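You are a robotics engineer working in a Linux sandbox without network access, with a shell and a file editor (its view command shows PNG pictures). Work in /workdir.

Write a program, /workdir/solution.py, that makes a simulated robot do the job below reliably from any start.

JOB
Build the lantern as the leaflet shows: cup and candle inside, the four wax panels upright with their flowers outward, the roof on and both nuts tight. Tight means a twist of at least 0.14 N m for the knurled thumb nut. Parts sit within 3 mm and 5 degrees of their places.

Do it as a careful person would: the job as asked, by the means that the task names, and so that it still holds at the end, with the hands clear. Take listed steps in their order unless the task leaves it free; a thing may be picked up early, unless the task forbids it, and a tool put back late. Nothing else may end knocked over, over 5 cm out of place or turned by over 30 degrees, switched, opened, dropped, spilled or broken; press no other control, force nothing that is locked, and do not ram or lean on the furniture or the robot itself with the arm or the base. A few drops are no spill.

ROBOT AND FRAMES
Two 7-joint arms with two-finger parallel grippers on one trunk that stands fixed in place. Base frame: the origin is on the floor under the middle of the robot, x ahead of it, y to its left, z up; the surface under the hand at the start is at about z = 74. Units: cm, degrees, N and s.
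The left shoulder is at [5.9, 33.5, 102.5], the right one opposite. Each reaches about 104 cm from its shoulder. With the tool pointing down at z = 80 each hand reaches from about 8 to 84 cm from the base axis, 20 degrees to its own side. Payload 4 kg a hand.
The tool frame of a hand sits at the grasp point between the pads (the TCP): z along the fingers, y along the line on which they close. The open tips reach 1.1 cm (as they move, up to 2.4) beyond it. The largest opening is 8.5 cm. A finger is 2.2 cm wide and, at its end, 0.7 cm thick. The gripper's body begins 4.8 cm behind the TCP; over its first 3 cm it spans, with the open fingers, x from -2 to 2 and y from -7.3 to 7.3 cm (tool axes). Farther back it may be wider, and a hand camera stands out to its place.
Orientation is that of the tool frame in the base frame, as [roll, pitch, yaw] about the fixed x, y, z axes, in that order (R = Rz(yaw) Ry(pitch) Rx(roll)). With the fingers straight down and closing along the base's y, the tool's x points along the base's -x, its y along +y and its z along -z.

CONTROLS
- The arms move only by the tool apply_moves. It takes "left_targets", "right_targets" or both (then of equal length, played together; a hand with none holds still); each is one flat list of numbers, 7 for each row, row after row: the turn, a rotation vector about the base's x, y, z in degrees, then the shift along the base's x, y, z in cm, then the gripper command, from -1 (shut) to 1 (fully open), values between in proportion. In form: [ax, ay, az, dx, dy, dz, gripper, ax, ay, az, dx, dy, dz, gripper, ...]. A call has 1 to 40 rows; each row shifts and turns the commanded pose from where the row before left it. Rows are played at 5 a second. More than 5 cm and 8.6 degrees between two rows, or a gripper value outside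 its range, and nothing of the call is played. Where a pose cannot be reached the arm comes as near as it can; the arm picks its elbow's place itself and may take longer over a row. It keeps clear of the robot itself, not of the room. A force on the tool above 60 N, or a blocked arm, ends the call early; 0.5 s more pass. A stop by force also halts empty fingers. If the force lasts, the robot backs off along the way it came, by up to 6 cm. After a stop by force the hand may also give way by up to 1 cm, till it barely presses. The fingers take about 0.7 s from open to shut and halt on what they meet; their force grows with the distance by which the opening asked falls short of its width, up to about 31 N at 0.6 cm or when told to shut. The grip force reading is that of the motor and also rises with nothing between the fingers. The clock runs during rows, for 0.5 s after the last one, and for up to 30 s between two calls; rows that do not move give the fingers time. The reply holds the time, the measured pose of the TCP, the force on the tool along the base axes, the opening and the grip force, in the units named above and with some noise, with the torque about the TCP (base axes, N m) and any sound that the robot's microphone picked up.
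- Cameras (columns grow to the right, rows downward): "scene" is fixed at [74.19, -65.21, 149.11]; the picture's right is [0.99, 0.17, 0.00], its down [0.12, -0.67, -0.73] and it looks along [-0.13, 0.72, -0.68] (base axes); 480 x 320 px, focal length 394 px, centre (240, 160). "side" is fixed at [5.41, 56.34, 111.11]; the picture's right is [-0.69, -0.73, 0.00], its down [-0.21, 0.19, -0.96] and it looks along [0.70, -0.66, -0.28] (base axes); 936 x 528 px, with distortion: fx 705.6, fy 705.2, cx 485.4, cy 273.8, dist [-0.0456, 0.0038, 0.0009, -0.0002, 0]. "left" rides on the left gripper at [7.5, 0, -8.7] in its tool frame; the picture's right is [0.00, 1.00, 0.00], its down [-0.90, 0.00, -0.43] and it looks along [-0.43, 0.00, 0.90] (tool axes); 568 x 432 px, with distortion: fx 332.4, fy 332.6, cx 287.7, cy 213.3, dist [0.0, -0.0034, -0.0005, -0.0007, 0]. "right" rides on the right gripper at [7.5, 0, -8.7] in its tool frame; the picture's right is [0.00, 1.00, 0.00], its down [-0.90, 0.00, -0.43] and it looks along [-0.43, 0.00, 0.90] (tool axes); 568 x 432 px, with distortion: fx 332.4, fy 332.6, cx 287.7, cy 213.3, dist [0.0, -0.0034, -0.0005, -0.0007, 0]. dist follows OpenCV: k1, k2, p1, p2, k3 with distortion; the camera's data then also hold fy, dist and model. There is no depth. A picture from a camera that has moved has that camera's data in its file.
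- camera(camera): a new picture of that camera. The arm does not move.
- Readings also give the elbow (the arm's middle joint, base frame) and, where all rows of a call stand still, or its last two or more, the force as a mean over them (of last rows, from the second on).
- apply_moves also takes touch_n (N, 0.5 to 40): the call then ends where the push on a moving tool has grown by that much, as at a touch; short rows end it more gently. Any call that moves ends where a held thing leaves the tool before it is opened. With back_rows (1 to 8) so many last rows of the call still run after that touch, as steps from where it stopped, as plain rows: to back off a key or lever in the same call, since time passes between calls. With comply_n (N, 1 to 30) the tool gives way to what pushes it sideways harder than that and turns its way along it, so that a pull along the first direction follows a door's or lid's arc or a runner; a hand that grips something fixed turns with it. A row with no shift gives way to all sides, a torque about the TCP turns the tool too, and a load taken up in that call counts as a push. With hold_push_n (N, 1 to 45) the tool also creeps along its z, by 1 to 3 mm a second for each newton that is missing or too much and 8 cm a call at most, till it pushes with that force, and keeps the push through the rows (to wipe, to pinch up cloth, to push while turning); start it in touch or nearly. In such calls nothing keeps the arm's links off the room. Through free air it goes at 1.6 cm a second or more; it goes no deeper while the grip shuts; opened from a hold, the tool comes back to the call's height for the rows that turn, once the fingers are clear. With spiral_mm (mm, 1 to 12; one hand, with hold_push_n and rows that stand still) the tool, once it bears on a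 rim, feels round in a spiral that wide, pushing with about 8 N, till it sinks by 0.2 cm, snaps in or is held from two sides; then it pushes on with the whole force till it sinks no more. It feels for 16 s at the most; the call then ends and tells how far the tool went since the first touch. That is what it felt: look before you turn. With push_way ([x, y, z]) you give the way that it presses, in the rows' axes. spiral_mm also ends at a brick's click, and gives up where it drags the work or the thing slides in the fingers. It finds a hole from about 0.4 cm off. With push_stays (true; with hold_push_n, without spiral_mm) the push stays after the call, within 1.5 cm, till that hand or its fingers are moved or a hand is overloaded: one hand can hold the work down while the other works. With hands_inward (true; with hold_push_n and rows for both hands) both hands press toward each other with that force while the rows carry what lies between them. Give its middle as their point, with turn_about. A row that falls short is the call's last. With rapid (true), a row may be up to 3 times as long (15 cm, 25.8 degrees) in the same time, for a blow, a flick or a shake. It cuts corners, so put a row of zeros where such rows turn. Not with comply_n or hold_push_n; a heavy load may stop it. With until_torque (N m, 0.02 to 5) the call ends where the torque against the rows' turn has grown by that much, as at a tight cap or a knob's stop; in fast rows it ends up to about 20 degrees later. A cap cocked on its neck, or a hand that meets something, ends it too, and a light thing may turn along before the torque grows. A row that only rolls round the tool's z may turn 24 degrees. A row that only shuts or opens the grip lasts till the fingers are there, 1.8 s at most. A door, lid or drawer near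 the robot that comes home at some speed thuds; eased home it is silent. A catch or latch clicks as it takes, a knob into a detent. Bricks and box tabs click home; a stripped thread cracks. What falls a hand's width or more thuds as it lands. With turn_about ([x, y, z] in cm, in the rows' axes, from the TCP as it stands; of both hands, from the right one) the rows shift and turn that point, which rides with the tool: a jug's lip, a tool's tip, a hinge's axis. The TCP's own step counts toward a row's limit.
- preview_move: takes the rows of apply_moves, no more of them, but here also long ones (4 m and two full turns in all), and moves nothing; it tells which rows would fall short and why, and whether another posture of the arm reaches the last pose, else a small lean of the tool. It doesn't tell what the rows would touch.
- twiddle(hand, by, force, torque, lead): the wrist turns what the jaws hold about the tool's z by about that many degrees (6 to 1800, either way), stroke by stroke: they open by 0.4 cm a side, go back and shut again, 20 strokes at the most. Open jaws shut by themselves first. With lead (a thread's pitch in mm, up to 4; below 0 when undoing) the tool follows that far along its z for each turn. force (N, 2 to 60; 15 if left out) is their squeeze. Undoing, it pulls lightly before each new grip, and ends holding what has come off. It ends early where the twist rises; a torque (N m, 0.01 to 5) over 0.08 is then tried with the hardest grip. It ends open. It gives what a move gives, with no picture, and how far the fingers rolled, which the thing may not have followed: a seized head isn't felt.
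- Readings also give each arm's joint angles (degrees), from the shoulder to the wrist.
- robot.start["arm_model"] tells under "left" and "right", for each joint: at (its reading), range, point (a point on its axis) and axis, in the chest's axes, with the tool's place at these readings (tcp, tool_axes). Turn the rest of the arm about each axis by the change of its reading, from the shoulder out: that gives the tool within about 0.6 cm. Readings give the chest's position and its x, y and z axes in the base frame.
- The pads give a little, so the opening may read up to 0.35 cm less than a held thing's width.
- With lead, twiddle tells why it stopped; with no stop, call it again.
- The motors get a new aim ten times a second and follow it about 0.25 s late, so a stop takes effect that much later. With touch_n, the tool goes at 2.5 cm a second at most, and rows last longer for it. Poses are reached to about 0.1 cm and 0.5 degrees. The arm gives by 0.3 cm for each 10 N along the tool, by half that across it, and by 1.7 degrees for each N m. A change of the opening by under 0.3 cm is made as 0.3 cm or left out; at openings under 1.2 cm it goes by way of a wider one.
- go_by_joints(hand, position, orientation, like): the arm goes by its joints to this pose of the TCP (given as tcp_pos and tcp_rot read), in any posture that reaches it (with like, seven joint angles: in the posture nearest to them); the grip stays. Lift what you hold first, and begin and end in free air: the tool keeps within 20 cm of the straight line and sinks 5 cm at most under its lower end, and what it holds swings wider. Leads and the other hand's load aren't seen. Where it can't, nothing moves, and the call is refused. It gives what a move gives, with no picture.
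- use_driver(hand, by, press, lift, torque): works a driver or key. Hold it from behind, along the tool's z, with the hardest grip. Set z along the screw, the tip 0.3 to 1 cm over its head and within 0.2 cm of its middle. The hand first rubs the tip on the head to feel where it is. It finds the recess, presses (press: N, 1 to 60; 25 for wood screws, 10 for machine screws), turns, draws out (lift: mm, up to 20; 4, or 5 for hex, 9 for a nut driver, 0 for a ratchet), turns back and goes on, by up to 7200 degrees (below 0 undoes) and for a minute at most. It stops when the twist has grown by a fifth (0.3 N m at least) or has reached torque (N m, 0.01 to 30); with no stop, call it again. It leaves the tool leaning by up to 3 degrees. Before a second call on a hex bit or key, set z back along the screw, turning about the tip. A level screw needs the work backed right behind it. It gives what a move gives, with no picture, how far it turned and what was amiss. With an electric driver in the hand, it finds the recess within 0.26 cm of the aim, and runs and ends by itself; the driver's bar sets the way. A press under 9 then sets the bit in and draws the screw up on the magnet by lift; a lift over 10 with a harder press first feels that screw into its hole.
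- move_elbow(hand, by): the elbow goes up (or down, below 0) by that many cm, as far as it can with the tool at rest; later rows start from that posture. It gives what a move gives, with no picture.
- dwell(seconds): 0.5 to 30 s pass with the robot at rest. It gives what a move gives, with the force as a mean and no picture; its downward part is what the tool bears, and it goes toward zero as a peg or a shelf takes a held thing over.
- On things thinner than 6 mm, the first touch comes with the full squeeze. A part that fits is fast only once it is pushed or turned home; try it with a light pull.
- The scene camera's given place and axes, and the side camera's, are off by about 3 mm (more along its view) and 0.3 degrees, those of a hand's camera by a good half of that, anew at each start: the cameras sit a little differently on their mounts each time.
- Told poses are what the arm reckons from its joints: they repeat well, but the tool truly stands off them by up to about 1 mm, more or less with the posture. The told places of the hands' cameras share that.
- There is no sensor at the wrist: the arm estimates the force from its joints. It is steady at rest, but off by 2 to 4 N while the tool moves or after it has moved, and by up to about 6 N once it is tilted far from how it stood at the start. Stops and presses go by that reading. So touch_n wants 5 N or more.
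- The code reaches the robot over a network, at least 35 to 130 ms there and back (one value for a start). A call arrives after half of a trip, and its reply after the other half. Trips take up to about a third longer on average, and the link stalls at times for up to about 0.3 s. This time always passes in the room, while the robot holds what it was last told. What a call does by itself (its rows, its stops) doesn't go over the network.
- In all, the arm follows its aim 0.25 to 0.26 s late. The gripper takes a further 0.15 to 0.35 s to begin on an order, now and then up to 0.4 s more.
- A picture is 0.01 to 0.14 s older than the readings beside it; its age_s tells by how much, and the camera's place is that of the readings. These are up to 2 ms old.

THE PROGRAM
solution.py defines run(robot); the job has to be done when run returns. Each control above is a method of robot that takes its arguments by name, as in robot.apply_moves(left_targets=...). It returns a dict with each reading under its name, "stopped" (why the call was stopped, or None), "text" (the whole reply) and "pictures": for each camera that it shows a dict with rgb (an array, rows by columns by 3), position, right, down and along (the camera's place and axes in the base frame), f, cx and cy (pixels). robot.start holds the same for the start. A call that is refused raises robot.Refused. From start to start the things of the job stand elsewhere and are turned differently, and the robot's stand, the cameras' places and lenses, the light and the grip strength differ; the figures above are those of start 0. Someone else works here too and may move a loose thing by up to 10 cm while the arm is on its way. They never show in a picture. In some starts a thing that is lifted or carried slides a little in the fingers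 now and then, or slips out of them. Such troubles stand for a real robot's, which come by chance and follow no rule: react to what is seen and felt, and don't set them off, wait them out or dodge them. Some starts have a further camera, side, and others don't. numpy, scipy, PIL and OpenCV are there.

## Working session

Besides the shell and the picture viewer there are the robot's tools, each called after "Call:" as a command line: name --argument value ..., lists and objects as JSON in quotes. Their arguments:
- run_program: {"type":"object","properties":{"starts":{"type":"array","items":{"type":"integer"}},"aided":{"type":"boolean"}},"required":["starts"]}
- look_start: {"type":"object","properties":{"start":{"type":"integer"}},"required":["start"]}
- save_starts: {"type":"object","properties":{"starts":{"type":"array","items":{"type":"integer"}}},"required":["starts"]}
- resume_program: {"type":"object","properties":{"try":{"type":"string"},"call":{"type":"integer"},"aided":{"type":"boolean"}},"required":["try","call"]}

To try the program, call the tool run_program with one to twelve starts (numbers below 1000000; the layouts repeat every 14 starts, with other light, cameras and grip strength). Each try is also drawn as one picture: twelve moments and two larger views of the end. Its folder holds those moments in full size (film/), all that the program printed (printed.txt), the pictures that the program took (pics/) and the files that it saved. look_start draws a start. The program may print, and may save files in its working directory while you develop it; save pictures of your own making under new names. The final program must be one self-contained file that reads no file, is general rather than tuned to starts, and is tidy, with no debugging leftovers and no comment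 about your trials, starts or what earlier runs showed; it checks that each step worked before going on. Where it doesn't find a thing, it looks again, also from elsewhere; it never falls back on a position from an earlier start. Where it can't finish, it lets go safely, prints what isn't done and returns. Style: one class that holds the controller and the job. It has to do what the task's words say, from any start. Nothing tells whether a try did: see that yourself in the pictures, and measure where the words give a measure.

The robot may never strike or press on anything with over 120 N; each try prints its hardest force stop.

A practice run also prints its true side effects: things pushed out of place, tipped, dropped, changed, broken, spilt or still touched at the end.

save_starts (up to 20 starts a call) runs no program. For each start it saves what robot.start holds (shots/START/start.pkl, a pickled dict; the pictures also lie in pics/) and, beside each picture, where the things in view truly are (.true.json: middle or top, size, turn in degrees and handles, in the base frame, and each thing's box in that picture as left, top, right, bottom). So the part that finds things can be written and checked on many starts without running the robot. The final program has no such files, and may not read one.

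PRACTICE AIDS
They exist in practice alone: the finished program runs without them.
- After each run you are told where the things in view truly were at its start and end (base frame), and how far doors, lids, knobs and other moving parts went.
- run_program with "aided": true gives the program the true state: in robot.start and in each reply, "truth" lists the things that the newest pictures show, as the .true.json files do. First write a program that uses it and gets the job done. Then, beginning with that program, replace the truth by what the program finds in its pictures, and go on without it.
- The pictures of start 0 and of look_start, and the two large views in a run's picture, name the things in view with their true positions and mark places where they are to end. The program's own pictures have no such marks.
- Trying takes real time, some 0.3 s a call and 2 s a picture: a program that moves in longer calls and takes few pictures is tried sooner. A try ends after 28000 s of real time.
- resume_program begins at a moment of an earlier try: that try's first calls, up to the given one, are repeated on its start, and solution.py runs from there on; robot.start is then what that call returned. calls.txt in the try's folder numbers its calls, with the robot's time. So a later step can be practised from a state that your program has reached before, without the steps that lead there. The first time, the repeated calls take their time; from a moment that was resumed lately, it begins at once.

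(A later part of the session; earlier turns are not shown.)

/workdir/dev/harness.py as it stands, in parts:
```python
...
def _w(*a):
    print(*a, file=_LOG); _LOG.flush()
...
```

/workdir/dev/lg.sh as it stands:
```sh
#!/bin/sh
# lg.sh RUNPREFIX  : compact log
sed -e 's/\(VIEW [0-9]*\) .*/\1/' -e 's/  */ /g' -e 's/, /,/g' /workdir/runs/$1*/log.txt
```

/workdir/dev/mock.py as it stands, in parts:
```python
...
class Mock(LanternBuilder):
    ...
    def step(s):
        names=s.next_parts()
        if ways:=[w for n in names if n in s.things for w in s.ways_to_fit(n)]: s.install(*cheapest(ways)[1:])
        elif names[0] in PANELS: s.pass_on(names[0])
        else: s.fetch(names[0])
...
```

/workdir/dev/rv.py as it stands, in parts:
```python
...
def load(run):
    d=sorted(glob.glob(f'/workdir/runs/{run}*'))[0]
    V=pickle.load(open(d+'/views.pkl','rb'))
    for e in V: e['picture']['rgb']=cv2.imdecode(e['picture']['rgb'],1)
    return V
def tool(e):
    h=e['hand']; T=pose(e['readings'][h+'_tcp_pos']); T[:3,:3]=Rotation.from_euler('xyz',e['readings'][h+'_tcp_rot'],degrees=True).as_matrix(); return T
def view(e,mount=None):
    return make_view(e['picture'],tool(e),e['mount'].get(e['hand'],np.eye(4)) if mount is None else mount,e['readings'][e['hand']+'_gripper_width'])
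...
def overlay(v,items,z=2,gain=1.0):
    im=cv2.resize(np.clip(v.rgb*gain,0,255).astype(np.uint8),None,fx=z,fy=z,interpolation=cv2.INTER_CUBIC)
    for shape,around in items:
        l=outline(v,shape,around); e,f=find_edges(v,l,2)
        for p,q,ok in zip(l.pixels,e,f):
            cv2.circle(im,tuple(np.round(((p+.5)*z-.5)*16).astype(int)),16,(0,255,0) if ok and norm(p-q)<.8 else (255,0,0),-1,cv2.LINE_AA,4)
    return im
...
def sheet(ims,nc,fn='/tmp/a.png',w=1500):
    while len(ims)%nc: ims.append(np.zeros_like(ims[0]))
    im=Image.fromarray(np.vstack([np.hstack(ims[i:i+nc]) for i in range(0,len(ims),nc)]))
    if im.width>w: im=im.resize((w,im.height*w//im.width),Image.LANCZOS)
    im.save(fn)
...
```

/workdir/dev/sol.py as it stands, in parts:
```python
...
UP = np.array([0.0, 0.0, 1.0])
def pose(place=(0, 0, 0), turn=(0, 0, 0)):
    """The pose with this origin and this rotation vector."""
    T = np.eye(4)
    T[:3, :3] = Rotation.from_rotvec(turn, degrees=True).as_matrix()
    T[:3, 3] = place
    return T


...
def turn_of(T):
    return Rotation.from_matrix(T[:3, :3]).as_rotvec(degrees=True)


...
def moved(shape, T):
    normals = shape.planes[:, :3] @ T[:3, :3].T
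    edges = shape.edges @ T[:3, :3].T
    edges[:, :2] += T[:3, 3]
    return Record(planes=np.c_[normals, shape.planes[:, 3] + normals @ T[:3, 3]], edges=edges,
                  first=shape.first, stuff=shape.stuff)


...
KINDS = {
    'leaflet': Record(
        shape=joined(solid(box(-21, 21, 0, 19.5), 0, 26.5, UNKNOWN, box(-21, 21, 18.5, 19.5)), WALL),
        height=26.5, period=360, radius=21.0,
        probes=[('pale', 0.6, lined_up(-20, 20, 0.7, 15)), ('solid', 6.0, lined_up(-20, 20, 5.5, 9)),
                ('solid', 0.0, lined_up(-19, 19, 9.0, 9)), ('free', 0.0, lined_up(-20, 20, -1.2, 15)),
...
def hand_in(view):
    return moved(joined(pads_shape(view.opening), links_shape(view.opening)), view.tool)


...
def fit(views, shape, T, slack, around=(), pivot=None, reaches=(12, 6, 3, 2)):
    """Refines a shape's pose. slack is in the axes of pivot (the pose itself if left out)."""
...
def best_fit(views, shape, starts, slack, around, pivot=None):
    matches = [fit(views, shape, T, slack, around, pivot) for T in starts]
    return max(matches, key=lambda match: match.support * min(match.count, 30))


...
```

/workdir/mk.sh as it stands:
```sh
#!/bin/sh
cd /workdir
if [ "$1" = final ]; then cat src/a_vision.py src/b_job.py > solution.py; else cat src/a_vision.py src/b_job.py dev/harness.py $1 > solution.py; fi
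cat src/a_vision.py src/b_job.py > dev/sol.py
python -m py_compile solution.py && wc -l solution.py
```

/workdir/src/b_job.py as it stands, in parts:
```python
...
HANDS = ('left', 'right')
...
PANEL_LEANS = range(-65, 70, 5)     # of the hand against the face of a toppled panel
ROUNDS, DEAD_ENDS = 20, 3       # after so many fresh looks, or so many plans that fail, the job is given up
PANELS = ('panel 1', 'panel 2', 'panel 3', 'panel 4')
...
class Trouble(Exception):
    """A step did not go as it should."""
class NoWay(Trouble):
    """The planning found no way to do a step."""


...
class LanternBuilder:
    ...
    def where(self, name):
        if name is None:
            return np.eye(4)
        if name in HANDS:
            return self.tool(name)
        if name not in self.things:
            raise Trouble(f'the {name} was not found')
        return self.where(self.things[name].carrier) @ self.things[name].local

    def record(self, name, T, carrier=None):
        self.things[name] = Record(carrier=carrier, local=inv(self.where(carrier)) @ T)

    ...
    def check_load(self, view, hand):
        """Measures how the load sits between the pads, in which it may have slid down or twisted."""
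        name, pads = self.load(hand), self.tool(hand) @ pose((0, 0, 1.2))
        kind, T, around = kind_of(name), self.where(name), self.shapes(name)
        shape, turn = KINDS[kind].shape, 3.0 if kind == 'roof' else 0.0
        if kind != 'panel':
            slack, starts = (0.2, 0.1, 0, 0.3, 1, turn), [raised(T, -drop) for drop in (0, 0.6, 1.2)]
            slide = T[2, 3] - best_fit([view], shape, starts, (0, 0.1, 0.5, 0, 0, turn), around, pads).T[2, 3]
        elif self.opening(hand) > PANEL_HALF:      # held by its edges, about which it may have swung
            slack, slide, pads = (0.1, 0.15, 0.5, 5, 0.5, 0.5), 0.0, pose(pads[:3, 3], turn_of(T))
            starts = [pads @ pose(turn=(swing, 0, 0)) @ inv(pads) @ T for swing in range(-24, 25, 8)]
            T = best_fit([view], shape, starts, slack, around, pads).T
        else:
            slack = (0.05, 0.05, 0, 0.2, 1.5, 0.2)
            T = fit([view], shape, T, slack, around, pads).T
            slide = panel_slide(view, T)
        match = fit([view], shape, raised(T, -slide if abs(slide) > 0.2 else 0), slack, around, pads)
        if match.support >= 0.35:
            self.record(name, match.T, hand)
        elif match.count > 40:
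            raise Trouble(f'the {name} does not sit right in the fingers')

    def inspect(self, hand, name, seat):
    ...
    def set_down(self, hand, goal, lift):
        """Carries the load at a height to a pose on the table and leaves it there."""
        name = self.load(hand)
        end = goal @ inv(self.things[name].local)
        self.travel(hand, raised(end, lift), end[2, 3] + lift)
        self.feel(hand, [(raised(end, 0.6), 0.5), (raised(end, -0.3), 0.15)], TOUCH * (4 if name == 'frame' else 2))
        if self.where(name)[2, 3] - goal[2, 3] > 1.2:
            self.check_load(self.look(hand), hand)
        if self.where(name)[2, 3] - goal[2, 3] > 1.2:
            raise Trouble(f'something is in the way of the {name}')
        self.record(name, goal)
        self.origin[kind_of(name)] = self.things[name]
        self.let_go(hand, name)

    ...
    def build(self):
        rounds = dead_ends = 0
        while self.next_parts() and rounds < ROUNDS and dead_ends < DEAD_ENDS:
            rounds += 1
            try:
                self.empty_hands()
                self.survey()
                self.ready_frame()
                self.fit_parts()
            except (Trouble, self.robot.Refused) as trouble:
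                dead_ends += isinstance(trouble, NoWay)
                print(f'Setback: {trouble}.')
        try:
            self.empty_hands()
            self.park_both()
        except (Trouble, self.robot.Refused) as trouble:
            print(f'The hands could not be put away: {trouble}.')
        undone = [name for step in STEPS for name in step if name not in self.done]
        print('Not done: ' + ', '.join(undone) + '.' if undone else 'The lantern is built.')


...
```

```bash
cd /workdir && dev/lg.sh 039_start8 | sed -n 225,243p | cut -c1-250; echo; dev/lg.sh 039_start3 | sed -n 405,452p | cut -c1-220
```

```text
 > install left cup <[41.94 6.11 76.96] y-60.0 t0.0> <[0. 0. 0.9] y-90.0 t0.0>
 > pick left cup <[41.94 6.11 76.96] y-60.0 t0.0>
 #91 apply r n16 t191.2 p[47.17,-33.56,104.05] r[-179.9,0.0,-0.1] F[0.3,-0.4,0.6] w8.5 g0.0 J3,7 2.9,1.8 
 #92 apply l n1 t192.5 p[46.86,33.55,103.96] r[179.9,0.1,-0.5] F[-1.3,-1.7,-0.3] w6.04 g0.1 J3,7 -5.3,0.0 
 #93 apply l n15 t196.1 p[41.9,6.15,81.26] r[-179.7,0.0,-59.5] F[-0.5,0.1,0.7] w6.04 g0.1 J3,7 -20.2,5.3 
 #94 VIEW 30
 fit cup sup 0.89 n 110 d [-0.12 -0.01 -0. ] r [ 0. 0. -0.] -> <[41.82 6.11 74. ] y-0.0 t0.0>
 #95 apply l n2 t197.1 p[41.88,6.06,79.89] r[179.9,0.3,-60.3] F[-1.0,-0.9,0.6] w6.04 g0.0 J3,7 -19.9,5.7 
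 #96 VIEW 31
 fit cup sup 0.86 n 112 d [-0.01 0.01 -0. ] r [-0. 0. 0.] -> <[41.81 6.12 74. ] y-0.0 t0.0>
 #97 apply l n5 t198.8 p[41.81,6.21,77.73] r[-180.0,-0.2,-59.9] F[-0.2,-1.1,1.0] w6.04 g0.2 J3,7 -18.5,4.4 
 #98 apply l n1 t199.5 p[41.81,6.09,77.31] r[-180.0,-0.2,-59.9] F[0.4,-0.2,-0.4] w6.04 g0.1 J3,7 -18.2,4.1 
 #99 apply l n1 t200.3 p[41.76,6.12,77.0] r[-180.0,-0.2,-59.9] F[0.1,-0.4,0.7] w6.04 g0.0 J3,7 -18.0,3.9 
 #100 apply l n1 t201.9 p[41.77,6.13,77.03] r[-180.0,-0.2,-59.9] F[0.1,-0.4,0.7] w4.37 g26.7 J3,7 -18.0,3.9 
 > seat left frame <[0. 0. 0.9] y-90.0 t0.0>
 #101 apply l n15 t203.7 p[43.97,5.47,88.99] r[179.9,-0.4,-52.7] F[-0.7,0.7,1.6] w2.96 g1.2 J3,7 -21.5,4.7 stopped in row 7 (left hand): the held thing left the tool; the commanded pose is now the measured one L<[43.99 5.43 85.96] y-52.8 t0.2>
 ! seat: the cup slipped out of the fingers
 ! install: the cup slipped out of the fingers
 > survey

 fit panel sup 0.95 n 187 d [ 0.11 -0.02 -0.58] r [ 0.56 -0.19 0.22] -> <[61.91 2.72 75.42] y135.2 t0.6>
 fit panel sup 0.95 n 187 d [ 0.11 -0.03 -1.18] r [ 0.55 -0.2 0.22] -> <[61.91 2.72 75.42] y135.2 t0.6>
 flowers side -1 0.00 area 0
 flowers side 1 0.00 area 1880
 INSPECT panel 3 [-0.11 -0.03 0.02] [-0.53 -0.25 0.22]
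 > shift roof fn
 > pick right roof <[ 79.2 -13.14 78.69] y11.2 t10.0>
 #207 apply l n20 t349.4 p[47.37,33.51,104.02] r[-179.7,-0.1,-0.3] F[0.1,0.7,0.2] w2.07 g0.1 J3,7 5.6,2.5 
 #208 apply r n1 t350.7 p[47.18,-33.47,103.89] r[179.7,-0.3,-0.2] F[2.4,-1.3,1.3] w5.04 g0.1 J3,7 2.6,1.0 
 #209 apply r n16 t354.5 p[78.21,-13.31,83.91] r[-179.9,-10.0,11.1] F[1.7,-1.7,1.8] w5.04 g0.0 J3,7 0.0,-4.4 
 #210 VIEW 51
 fit roof sup 0.92 n 352 d [-0.07 0.05 0. ] r [-0. -0. 0.14] -> <[ 79.3 -13.05 74. ] y71.4 t0.0>
 #211 apply r n2 t355.6 p[78.55,-13.21,82.47] r[-179.9,-10.0,11.1] F[2.5,-1.0,0.7] w5.04 g0.1 J3,7 0.0,-4.4 
 #212 VIEW 52
 fit roof sup 0.89 n 365 d [-0.02 -0.01 0. ] r [-0. -0. 0.] -> <[ 79.28 -13.06 74. ] y71.4 t0.0>
 #213 apply r n7 t357.7 p[78.97,-13.19,79.39] r[179.8,-9.9,11.5] F[0.0,-0.7,-1.1] w5.04 g0.0 J3,7 0.2,-4.2 
 #214 apply r n1 t358.4 p[79.02,-13.03,79.12] r[179.8,-10.0,11.5] F[1.7,-0.4,0.1] w5.04 g0.1 J3,7 0.2,-4.3 
 #215 apply r n1 t359.2 p[79.15,-13.16,78.68] r[179.8,-10.0,11.5] F[1.1,-1.2,1.4] w5.04 g0.1 J3,7 0.2,-4.2 
 #216 apply r n1 t359.9 p[79.14,-13.15,78.68] r[179.8,-10.0,11.5] F[1.1,-1.2,1.5] w5.04 g0.0 J3,7 0.2,-4.2 
 #217 apply r n1 t361.6 p[79.13,-13.07,78.68] r[179.7,-10.0,11.6] F[1.0,-0.2,0.8] w3.29 g38.5 J3,7 0.2,-4.2 
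 > set_down right <[ 70. -14. 74.] y71.2 t0.0> 1.50
 #218 apply r n6 t363.4 p[69.76,-14.04,80.17] r[-179.7,-10.1,11.5] F[1.1,-1.3,-0.7] w3.29 g38.1 J3,7 -0.4,-6.0 L<[ 69.91 -13.98 75.49] y71.6 t0.3>
 #219 apply r n8 t364.7 p[69.99,-13.94,80.03] r[179.8,-10.3,11.1] F[0.9,-1.8,1.0] w3.29 g38.3 J3,7 0.2,-6.8 TOUCH L<[ 70.16 -13.92 75.35] y71.1 t0.4>
 #220 VIEW 53
 fit roof sup 0.16 n 393 d [-0.15 0.5 0.29] r [ 0.09 0.02 -0.49] -> <[ 70.01 -13.43 75.64] y70.6 t0.3>
 fit roof sup 0.04 n 393 d [ 0.01 -0.04 -0.01] r [-0.32 -0.06 1.8 ] -> <[ 70.17 -13.97 74.74] y72.9 t0.6>
 fit roof sup 0.04 n 382 d [-0.06 0.03 0.28] r [-0.12 -0.02 0.67] -> <[ 70.11 -13.89 74.43] y71.7 t0.4>
 fit roof sup 0.19 n 410 d [0.16 0.36 0.02] r [ 0.82 -2.28 -0.9 ] -> <[ 70.32 -13.57 75.65] y70.2 t2.7>
 ! set_down: the roof does not sit right in the fingers
 ! shift: the roof does not sit right in the fingers
 > put_back right
 > set_down right <[ 79.28 -13.06 74. ] y71.4 t0.0> 12.00
 #221 apply r n10 t367.8 p[78.67,-13.21,90.64] r[-179.7,-9.6,11.5] F[-0.6,0.1,-0.9] w3.29 g38.5 J3,7 0.3,-3.7 L<[ 78.78 -13.16 85.96] y71.6 t0.5>
 #222 apply r n29 t374.2 p[79.27,-13.01,79.99] r[179.8,-10.6,11.1] F[1.6,-0.5,0.2] w3.29 g38.0 J3,7 0.6,-4.6 TOUCH L<[ 79.47 -12.99 75.31] y71.1 t0.6>
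 #223 VIEW 54
 fit roof sup 0.18 n 392 d [-0.14 0.49 0.24] r [ 0.1 0.02 -0.52] -> <[ 79.33 -12.49 75.55] y70.5 t0.6>
 fit roof sup 0.03 n 398 d [ 0.03 -0.13 -0.02] r [-0.54 -0.1 2.92] -> <[ 79.5 -13.11 74.7 ] y74.0 t0.9>
 fit roof sup 0.04 n 375 d [-0.04 0.02 0.19] r [-0.2 -0.03 1.06] -> <[ 79.43 -12.97 74.3 ] y72.1 t0.7>
 fit roof sup 0.18 n 411 d [0.18 0.34 0.02] r [ 1.02 -2.69 -1.03] -> <[ 79.65 -12.65 75.57] y70.1 t3.4>
 ! set_down: the roof does not sit right in the fingers
 ! put_back: the roof does not sit right in the fingers
 > set_down right <[ 69. -29. 74.] y116.1 t0.0> 12.00
 #224 apply r n13 t376.3 p[78.91,-13.03,87.04] r[179.8,-10.1,11.1] F[1.3,-1.8,-1.1] w0.0 g28.0 J3,7 0.6,-4.5 stopped in row 4 (right hand): the held thing left the tool; the commanded pose is now the measured one L<[ 79.
 ! set_down: the roof slipped out of the fingers
 > survey
 #225 apply r n15 t379.9 p[47.25,-33.48,104.0] r[180.0,-0.2,0.1] F[3.7,0.6,0.3] w0.0 g31.0 J3,7 2.3,1.5 
 #226 apply l n1 t381.3 p[47.38,33.49,104.01] r[-179.7,-0.1,-0.3] F[0.8,0.4,0.8] w8.51 g0.0 J3,7 5.6,2.4 
 #227 apply l n9 t383.6 p[52.42,13.92,106.01] r[179.9,-12.1,-22.7] F[1.2,0.9,1.4] w8.49 g0.1 J3,7 -4.5,-0.7 
```

```bash
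cd /workdir && ./mk.sh >/dev/null && cd dev && python - <<'E'
from rv import *
V=load('039_start3')
ims=[]
for i in (52,53,54):
    e=V[i]; v=view(e)
    ims.append(overlay(v,[(moved(KINDS['roof'].shape,e['things']['roof']),[hand_in(v)])],1))
sheet(ims,3,w=1400)
E
```

```text
(no output)
```

View /tmp/a.png

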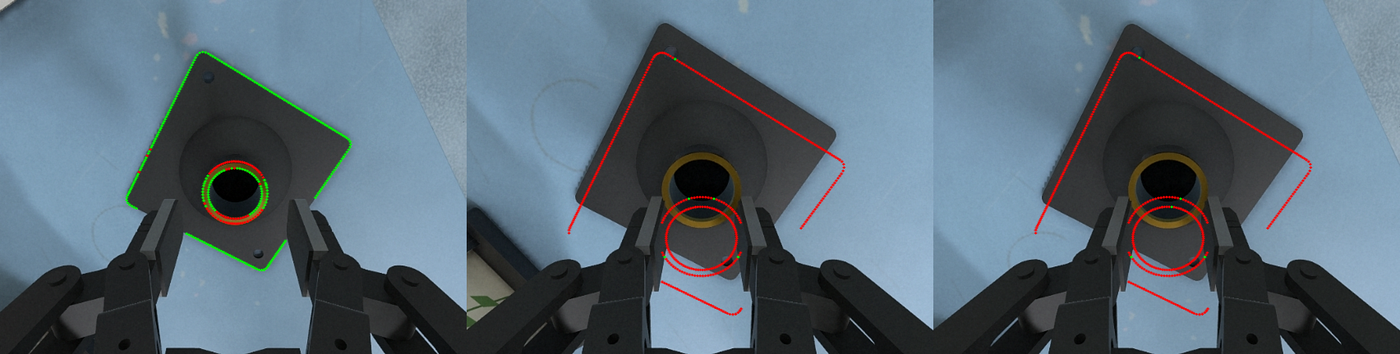

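```bash
cd /workdir/dev && python - <<'E'
from rv import *
V=load('039_start3')
for i in (53,54):
    e=V[i]; v=view(e); T=e['things']['roof']; pads=v.tool@pose((0,0,1.2))
    best=[]
    for dx in (-1,0,1):
      for dz in (0,.7,1.4):
        for yaw in (-6,0,6):
          S0=pose(v.tool[:3,:3]@[dx,0,dz])@T@pose(turn=yaw*UP)
          m=fit([v],KINDS['roof'].shape,S0,(.5,.1,.5,1,3,4),[],pads)
          best.append((m.support,m.T,dx,dz,yaw))
    best.sort(key=lambda b:-b[0])
    for s,M,dx,dz,yaw in best[:3]:
        print(i,round(s,2),(dx,dz,yaw),'shift in tool',v.tool[:3,:3].T@(M-T)[:3,3],'world',(M-T)[:3,3],'turn',turn_of(M@inv(T)),M[2,3])
E
```

```text
53 0.91 (1, 1.4, 6) shift in tool [ 1.346 -0.005  1.594] world [ 1.58   0.31  -1.328] turn [ 0.088  0.043 -0.39 ] 74.02325944149626
53 0.9 (1, 1.4, 0) shift in tool [ 1.346 -0.006  1.594] world [ 1.58   0.31  -1.328] turn [ 0.077  0.04  -0.394] 74.02319832965395
53 0.9 (1, 1.4, -6) shift in tool [ 1.346 -0.006  1.594] world [ 1.58   0.31  -1.327] turn [ 0.068  0.041 -0.395] 74.02342374089439
54 0.91 (1, 1.4, 0) shift in tool [ 1.322 -0.005  1.571] world [ 1.559  0.305 -1.301] turn [ 0.01   0.272 -0.398] 74.01083497224676
54 0.91 (1, 1.4, -6) shift in tool [ 1.322 -0.005  1.571] world [ 1.559  0.305 -1.301] turn [ 0.     0.27  -0.401] 74.01097819493378
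54 0.91 (1, 1.4, 6) shift in tool [ 1.322 -0.005  1.571] world [ 1.559  0.305 -1.301] turn [ 0.016  0.275 -0.395] 74.01095382149485
```

```bash
cd /workdir && for r in 015 019 020 021 025 027 038; do cat runs/${r}_*/printed.txt; done | grep -i setback | sed 's/ [0-9] / /' | sort | uniq -c | sort -rn | head -30; for r in 015 019 020 021 025 038 039; do grep -h "left the tool" runs/${r}_*/log.txt | sed -e 's/.*n\([0-9]*\) t.* w\([0-9.]*\) g.*stopped in row \([0-9]*\).*L<\[\(.*\)\].*/n\1 row\3 w\2 \4/' ; done | head -70 | paste - - 
```

```text
     21 Setback: the panel slipped out of the fingers.
     13 Setback: there is no way to bring the roof within reach.
     12 Setback: something is in the way of the frame.
     11 Setback: the roof slipped out of the fingers.
     10 Setback: the roof was not found.
      9 Setback: the cup is no longer where it was.
      8 Setback: the nut slipped out of the fingers.
      7 Setback: the roof is no longer where it was.
      7 Setback: the panel is no longer where it was.
      5 Setback: the cup does not go into its seat.
      4 Setback: the nut is no longer where it was.
      3 Setback: the upturned nut slipped out of the fingers.
      3 Setback: the nut was not found.
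      3 Setback: the nut does not sit as it should.
      3 Setback: the candle is no longer where it was.
      2 Setback: the frame slipped out of the fingers.
      2 Setback: the cup slipped out of the fingers.
      2 Setback: something is in the way of the roof.
      1 Setback: the upturned nut is no longer where it was.
      1 Setback: the roof does not sit right in the fingers.
      1 Setback: the panel does not sit right in the fingers.
      1 Setback: the nut does not sit right in the fingers.
      1 Setback: the candle does not sit as it should.
      1 Setback: stopped in row (right hand): the held thing left the tool; the commanded pose is now the measured one.
      1 Setback: stopped in row (left hand): the arm was blocked; the commanded pose is now the measured one.
n11 row5 w0.0 51.71 19.21 83.96	n31 row7 w0.0 49.49 12.97 85.97
n18 row8 w0.0 58.57 24.26 89.34	n15 row5 w0.0 51.64 14.14 83.91
n23 row5 w0.0 53.85 18.45 84.56	n6 row6 w0.0  69.94 -15.    75.53
n5 row5 w0.0 63.04  9.98 75.58	n5 row5 w1.76  70.04 -15.07  75.5 
n17 row8 w0.0  57.75 -21.68  89.3 	n6 row5 w0.0 61.09  3.93 75.68
n13 row5 w0.0 42.15  5.11 84.54	n19 row5 w0.0 51.14 18.43 83.98
n21 row6 w0.0 71.92 26.04 85.17	n28 row5 w0.0 60.51 27.08 83.97
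n12 row5 w0.0 42.08  5.1  84.48	n3 row3 w0.0  67.03 -24.04  77.04
    #321 apply r n13 t553.7 p[67.08, -24.03, 83.42] r[179.9, -0.2, 37.8] F[2.2, 1.3, 0.5] w0.0 g22.5 J3,7 -13.3,22.4 stopped in row 1 (right hand): the held thing left the tool; the commanded pose is now the measured one 	  ! survey: stopped in row 1 (right hand): the held thing left the tool; the commanded pose is now the measured one
n16 row5 w0.0  70.03 -15.07  83.3 	n18 row5 w0.0 59.75 24.27 84.01
n18 row5 w0.0 63.99 26.84 83.94	n9 row6 w0.0 76.84 -4.91 75.5 
n11 row5 w0.0 51.06 16.13 84.99	n15 row10 w0.0  58.04 -14.81  85.45
n12 row6 w0.0 42.42  4.93 85.95	n6 row5 w0.0 63.24  7.87 75.67
n28 row7 w0.0 52.96 13.87 85.92	n8 row7 w0.0 60.08 -5.   75.59
n16 row6 w0.0 61.05 -3.9  86.1 	n32 row6 w0.0 62.97  0.02 85.58
n7 row1 w0.0  71.2  -20.02  77.62	n16 row4 w0.0 70.08 14.97 84.94
n9 row8 w0.0  69.12 -12.87  77.22	n16 row8 w0.0  70.49 -18.5   89.41
n15 row5 w0.0 56.11 22.76 84.45	n18 row5 w0.0 49.94 17.2  85.07
n28 row9 w0.0 53.76 14.11 85.98	n13 row5 w0.0 67.78 -9.99 86.13
n17 row10 w0.0  64.13 -17.15  89.43	n36 row6 w0.0  63.46 -10.46  84.79
n19 row7 w0.0 56.42 21.48 86.06	n26 row5 w0.0 45.3  15.83 83.99
n19 row5 w0.0 59.75 24.38 84.5 	n14 row5 w0.0 63.89 -0.1  82.8 
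n40 row5 w0.0 62.2  -0.61 85.33	n35 row9 w0.0 66.05 -2.94 84.84
n13 row4 w0.0  79.07 -13.02  82.36	n15 row7 w2.96 43.99  5.43 85.96
```

```bash
cd /workdir && python - <<'E'
import re
p='src/b_job.py'; s=open(p).read()
def rep(a,b):
    global s
    assert s.count(a)==1,(s.count(a),a)
    s=s.replace(a,b)
rep('''        if match.support >= 0.35:
            self.record(name, match.T, hand)
        elif match.count > 40:
            raise Trouble(f'the {name} does not sit right in the fingers')
''','''        if match.support < 0.35 and match.count > 40:       # a part that drags on the table slides sideways too
            starts = [pose(pads[:3, :3] @ (x, 0, z)) @ T for x in (-1, 0, 1) for z in (0.5, 1.4)]
            match = best_fit([view], shape, starts, (0.5, 0.1, 0.5, 1, 3, turn), around, pads)
            if match.support < 0.6 or kind == 'panel':
                raise Trouble(f'the {name} does not sit right in the fingers')
        if match.support >= 0.35:
            self.record(name, match.T, hand)
''')
rep('''            raise Trouble(f'something is in the way of the {name}')
        self.record(name, goal)
''','''            raise Trouble(f'something is in the way of the {name}')
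        self.record(name, pose((self.where(name) - goal)[:3, 3] * [1, 1, 0]) @ goal)
''')
rep('''            raise Trouble(f'the {name} was not found')''','''            raise NoWay(f'the {name} was not found')''')
rep('''    """The planning found no way to do a step."""''','''    """No way was found to do a step."""''')
rep('''ROUNDS, DEAD_ENDS = 20, 3       # after so many fresh looks, or so many plans that fail, the job is given up''',
    '''ROUNDS, DEAD_ENDS = 20, 4       # after so many fresh looks, or so many that show no way on, the job is given up''')
rep('''            except (Trouble, self.robot.Refused) as trouble:
                dead_ends += isinstance(trouble, NoWay)''','''            except Exception as trouble:        # whatever went wrong, the hands are emptied and look afresh
                dead_ends += isinstance(trouble, NoWay)''')
open(p,'w').write(s)
E
cat >> dev/harness.py <<'E'
_fp1 = LanternBuilder.fit_parts
def _guard(name):
    f = getattr(LanternBuilder, name)
    def g(self, *a):
        try: return f(self, *a)
        except Trouble: raise
        except Exception:
            _w('UNEXPECTED', traceback.format_exc()); raise
    setattr(LanternBuilder, name, g)
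for _n in ('fit_parts', 'survey', 'ready_frame', 'empty_hands'): _guard(_n)
E
./mk.sh && cd dev && python - <<'E'
from rv import *
V=load('039_start3')
class R: 
    start=None
b=LanternBuilder.__new__(LanternBuilder)
for i in (53,54):
    e=V[i]; b.readings=e['readings']; b.things={}; b.mount=e['mount']
    for n,T in e['things'].items(): b.record(n,T, e['carriers'][n] if e['carriers'][n] in HANDS else None)
    b.check_load(view(e),'right'); print(b.where('roof')[:3,3])
E
sed -n 1,60p mock.py
```

```text
1760 solution.py
[ 71.743 -13.613  74.023]
[ 81.026 -12.683  74.011]
"""offline kinematic test of the planner: no physics, no pictures"""
from rv import *
import time
LAY=pickle.load(open('/workdir/dev/layouts.pkl','rb')); TAB=pickle.load(open('/workdir/dev/tables.pkl','rb'))
STARTS={n:{k:v for k,v in pickle.load(open(f'/workdir/shots/{n}/start.pkl','rb')).items() if k!='pictures'} for n in range(14)}
class R:
    class Refused(Exception): pass
class Mock(LanternBuilder):
    def __init__(s,n,rng):
        r=R(); r.start=STARTS[n]
        super().__init__(r); s.log=[]; s.T={h:s.home[h] for h in HANDS}; s.n=n; s.w={h:8.5 for h in HANDS}; s.warn={}; s.target=None
        for h in HANDS: s.readings[h+'_joint angles']=[0]*7
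        nuts=iter(NUTS)
        for k,c,y in LAY[n]:
            T=pose((*c[:2],74),y*UP)
            if k=='leaflet': T=T@pose((0,-9.4,0))
            if k=='panel': continue
            s.record(next(nuts) if k=='nut' else k,T)
        for name,y in zip(PANELS,SLOTS): s.record(name,s.where('block')@pose((0,y,SLOT_FLOOR),180*rng.integers(2)*UP),'block')
        if n in TAB: s.table=TAB[n]['table']
        else: s.table=ConvexHull(put(s.where('leaflet'),at_height(box(-33,35,-46,14),0))[:,:2]).equations
        s.mount={h:np.eye(4) for h in HANDS}
    def tool(s,h): return s.T[h]
    def opening(s,h): return s.w[h]
    def note(s,key,val):
        import traceback; key=f'{key}@{s.target}/'+'.'.join(f.name for f in traceback.extract_stack()[-6:-3]); s.warn[key]=min(s.warn.get(key,99),round(float(val),1))
    def order(s,control,**k):
        if control!='apply_moves': return 'torque'
        h='left' if 'left_targets' in k else 'right'; rows=np.reshape(k[h+'_targets'],(-1,7)); load=s.load(h)
        skip=[n for n in s.things if n==load or (n==s.target and not load)]
        obs={n:moved(KINDS[kind_of(n)].shape,s.where(n)) for n in s.things if n not in skip}; allobs=joined(*obs.values())
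        for r in rows:
            if norm(r[:3])>8.6 or norm(r[3:6])>5: s.note('ROW',-norm(r[3:6]))
            T=s.T[h].copy(); T[:3,:3]=pose(turn=r[:3])[:3,:3]@T[:3,:3]; T[:3,3]+=r[3:6]; s.T[h]=T
            sg=1 if h=='right' else -1; J=s.readings[h+'_joint angles']; j=J[6]*sg; J[6]=sg*(j+wrap(s.spin(h,T)-j))
            if abs(J[6])>172: s.note('J7',-abs(J[6]))
            w=(r[6]+1)/2*8.5
            s.w[h]=PARTS[kind_of(s.target)].width if w==0 else w
            d=norm(s.to_wrist(h,T))
            if d>73.2: s.note('far',-d)
            if d<33: s.note('near',d)
            if norm(T[:2,3]-s.T[other_hand(h)][:2,3])<17: s.note('hands',norm(T[:2,3]-s.T[other_hand(h)][:2,3]))
            if wrist_bend(s.to_wrist(h,T),T)>114: s.note('bend',-wrist_bend(s.to_wrist(h,T),T))
            if norm((s.to_wrist(h,T)+s.shoulder[h]-s.T[other_hand(h)][:3,3])[:2])<16: s.note('wrists',norm((s.to_wrist(h,T)+s.shoulder[h]-s.T[other_hand(h)][:3,3])[:2]))
            if s.clearance(T,s.w[h],allobs)<0.5:
                for n,o in obs.items():
                    c=s.clearance(T,s.w[h],o)
                    if c<(0.5 if n=='leaflet' else -0.3): s.note('hit '+n,c)
            B=hand_balls(s.w[h]); low=np.min(put(T,B[:,:3])[:,2]-B[:,3])-74
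            if low<-0.35: s.note('table',low)
            if load and 'leaflet' in obs:
                c=distance(obs['leaflet'],put(s.where(load),footprint(kind_of(load)))).min()
                if c<0.5: s.note('load-leaflet',c)
    def look(s,h): return None
    def sight(s,*a): return True
    def face_panel(s,*a): return True
    def check_load(s,*a): pass
    def sight_stud(s,*a): pass
    def sight_carrier(s,*a): pass
    def survey(s):
```

```bash
cd /workdir/dev && (timeout 500 python mock.py 2>&1 | tail -16 | cut -c1-200)
```

```text
0 ok 2.3 frame:l ->[61  7]l2 cup:r s1 candle:r s1 p1:l s0 p4:l s0 p2:l s0 p3:l s1 roof:r ->[ 70 -15]l2 roof:r s1 n1:l s0 n2:r ->[67 -7]l2 n2:r s0 {}
1 ok 2.2 frame:l ->[58  0]l2 cup:r s0 candle:r ->[ 69 -13]l2 candle:r s0 p1:l s0 p2:r s0 p3:l s1 p4:l s0 roof:r ->[ 69 -13]l3 roof:r s0 n2:l s0 n1:r ->[ 71 -20]l2 n1:r s1 {}
2 ok 1.9 cup:l s0 candle:r s0 p1:l s0 p2:l s0 p3:l s0 p4:l s1 roof:r ->[68 -9]l2 roof:r s0 n1:l s0 n2:l ->[65  6]l2 n2:l s0 {}
3 ok 2.1 frame:r ->[59  0]l2 cup:r s0 candle:l ->[68  8]l2 candle:l s0 p1:l s0 p2:l s0 p3:l s1 p4:l s0 roof:r ->[ 70 -14]l2 roof:r s0 n2:l s0 n1:l s1 {}
4 ok 2.2 frame:l ->[63 10]l2 cup:r ->[60 -5]l2 cup:l s0 candle:r ->[61 -4]l2 candle:l s0 p1:l s0 p2:l s0 p3:l s2 p4:l s0 roof:r ->[58 -7]l2 roof:l s0 n2:l s0 n1:r ->[58 -8]l2 n1:l s1 {}
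5 ok 1.1 cup:r ->[ 70 -16]l2 cup:r s0 candle:r ->[ 69 -12]l2 candle:r s0 p2:l s0 p1:l s0 p3:r s0 p4:r s0 roof:r s0 n1:r s0 n2:r s1 {}
6 ok 0.9 cup:r s0 candle:r s0 p1:l s0 p2:l s0 p3:l s0 p4:l s0 roof:r ->[ 69 -12]l2 roof:r s1 n2:r s0 n1:r s2 {}
7 ok 1.8 frame:l ->[66 13]l2 cup:l s0 candle:l s0 p4:l s0 p1:l s0 p2:l s0 p3:l s2 roof:r ->[59 -4]l3 roof:l s0 n1:l ->[72 24]l2 n1:l s0 n2:r ->[64 -1]l2 n2:l s0 {}
8 ok 1.9 frame:l ->[58  1]l2 cup:l s0 candle:r s0 p2:l s0 p1:l s0 p3:l s0 p4:l s0 roof:r ->[ 70 -14]l2 roof:r s0 n1:l s0 n2:l s1 {}
9 ok 2.6 frame:r ->[44 -7]l2 cup:r s0 candle:l s0 p1:l s0 p2:r s0 p3:l s0 p4:l s0 roof:r ->[ 70 -15]l2 roof:r s0 n1:r s0 n2:r s0 {}
10 ok 1.7 frame:l ->[65 12]l2 cup:l s0 candle:r ->[59 -7]l2 candle:l s0 p1:l s0 p2:l s0 p3:l s2 p4:l s0 roof:r ->[60 -5]l2 roof:l s0 n1:l s0 n2:r ->[64  0]l2 n2:l s2 {}
11 ok 1.3 frame:l ->[61  4]l2 cup:r ->[ 69 -15]l2 cup:r s0 candle:r s0 p3:l s0 p4:r s0 p1:l s0 p2:l s1 roof:r s1 n2:r s0 n1:l s0 {}
12 ok 1.8 frame:l ->[61  4]l2 cup:r ->[ 72 -24]l2 cup:r s0 candle:l s0 p1:l s0 p2:l s0 p3:l s0 p4:l s1 roof:l ->[70 16]l2 roof:l s0 n1:r s0 n2:r ->[57 -9]l2 n2:l s0 {}
13 ok 1.2 cup:r ->[67 -7]l2 cup:r s0 candle:r s0 p1:r s0 p2:r s0 p3:r s0 p4:r s0 roof:r s0 n2:l s0 n1:l ->[61  4]l2 n1:r s0 {}
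```

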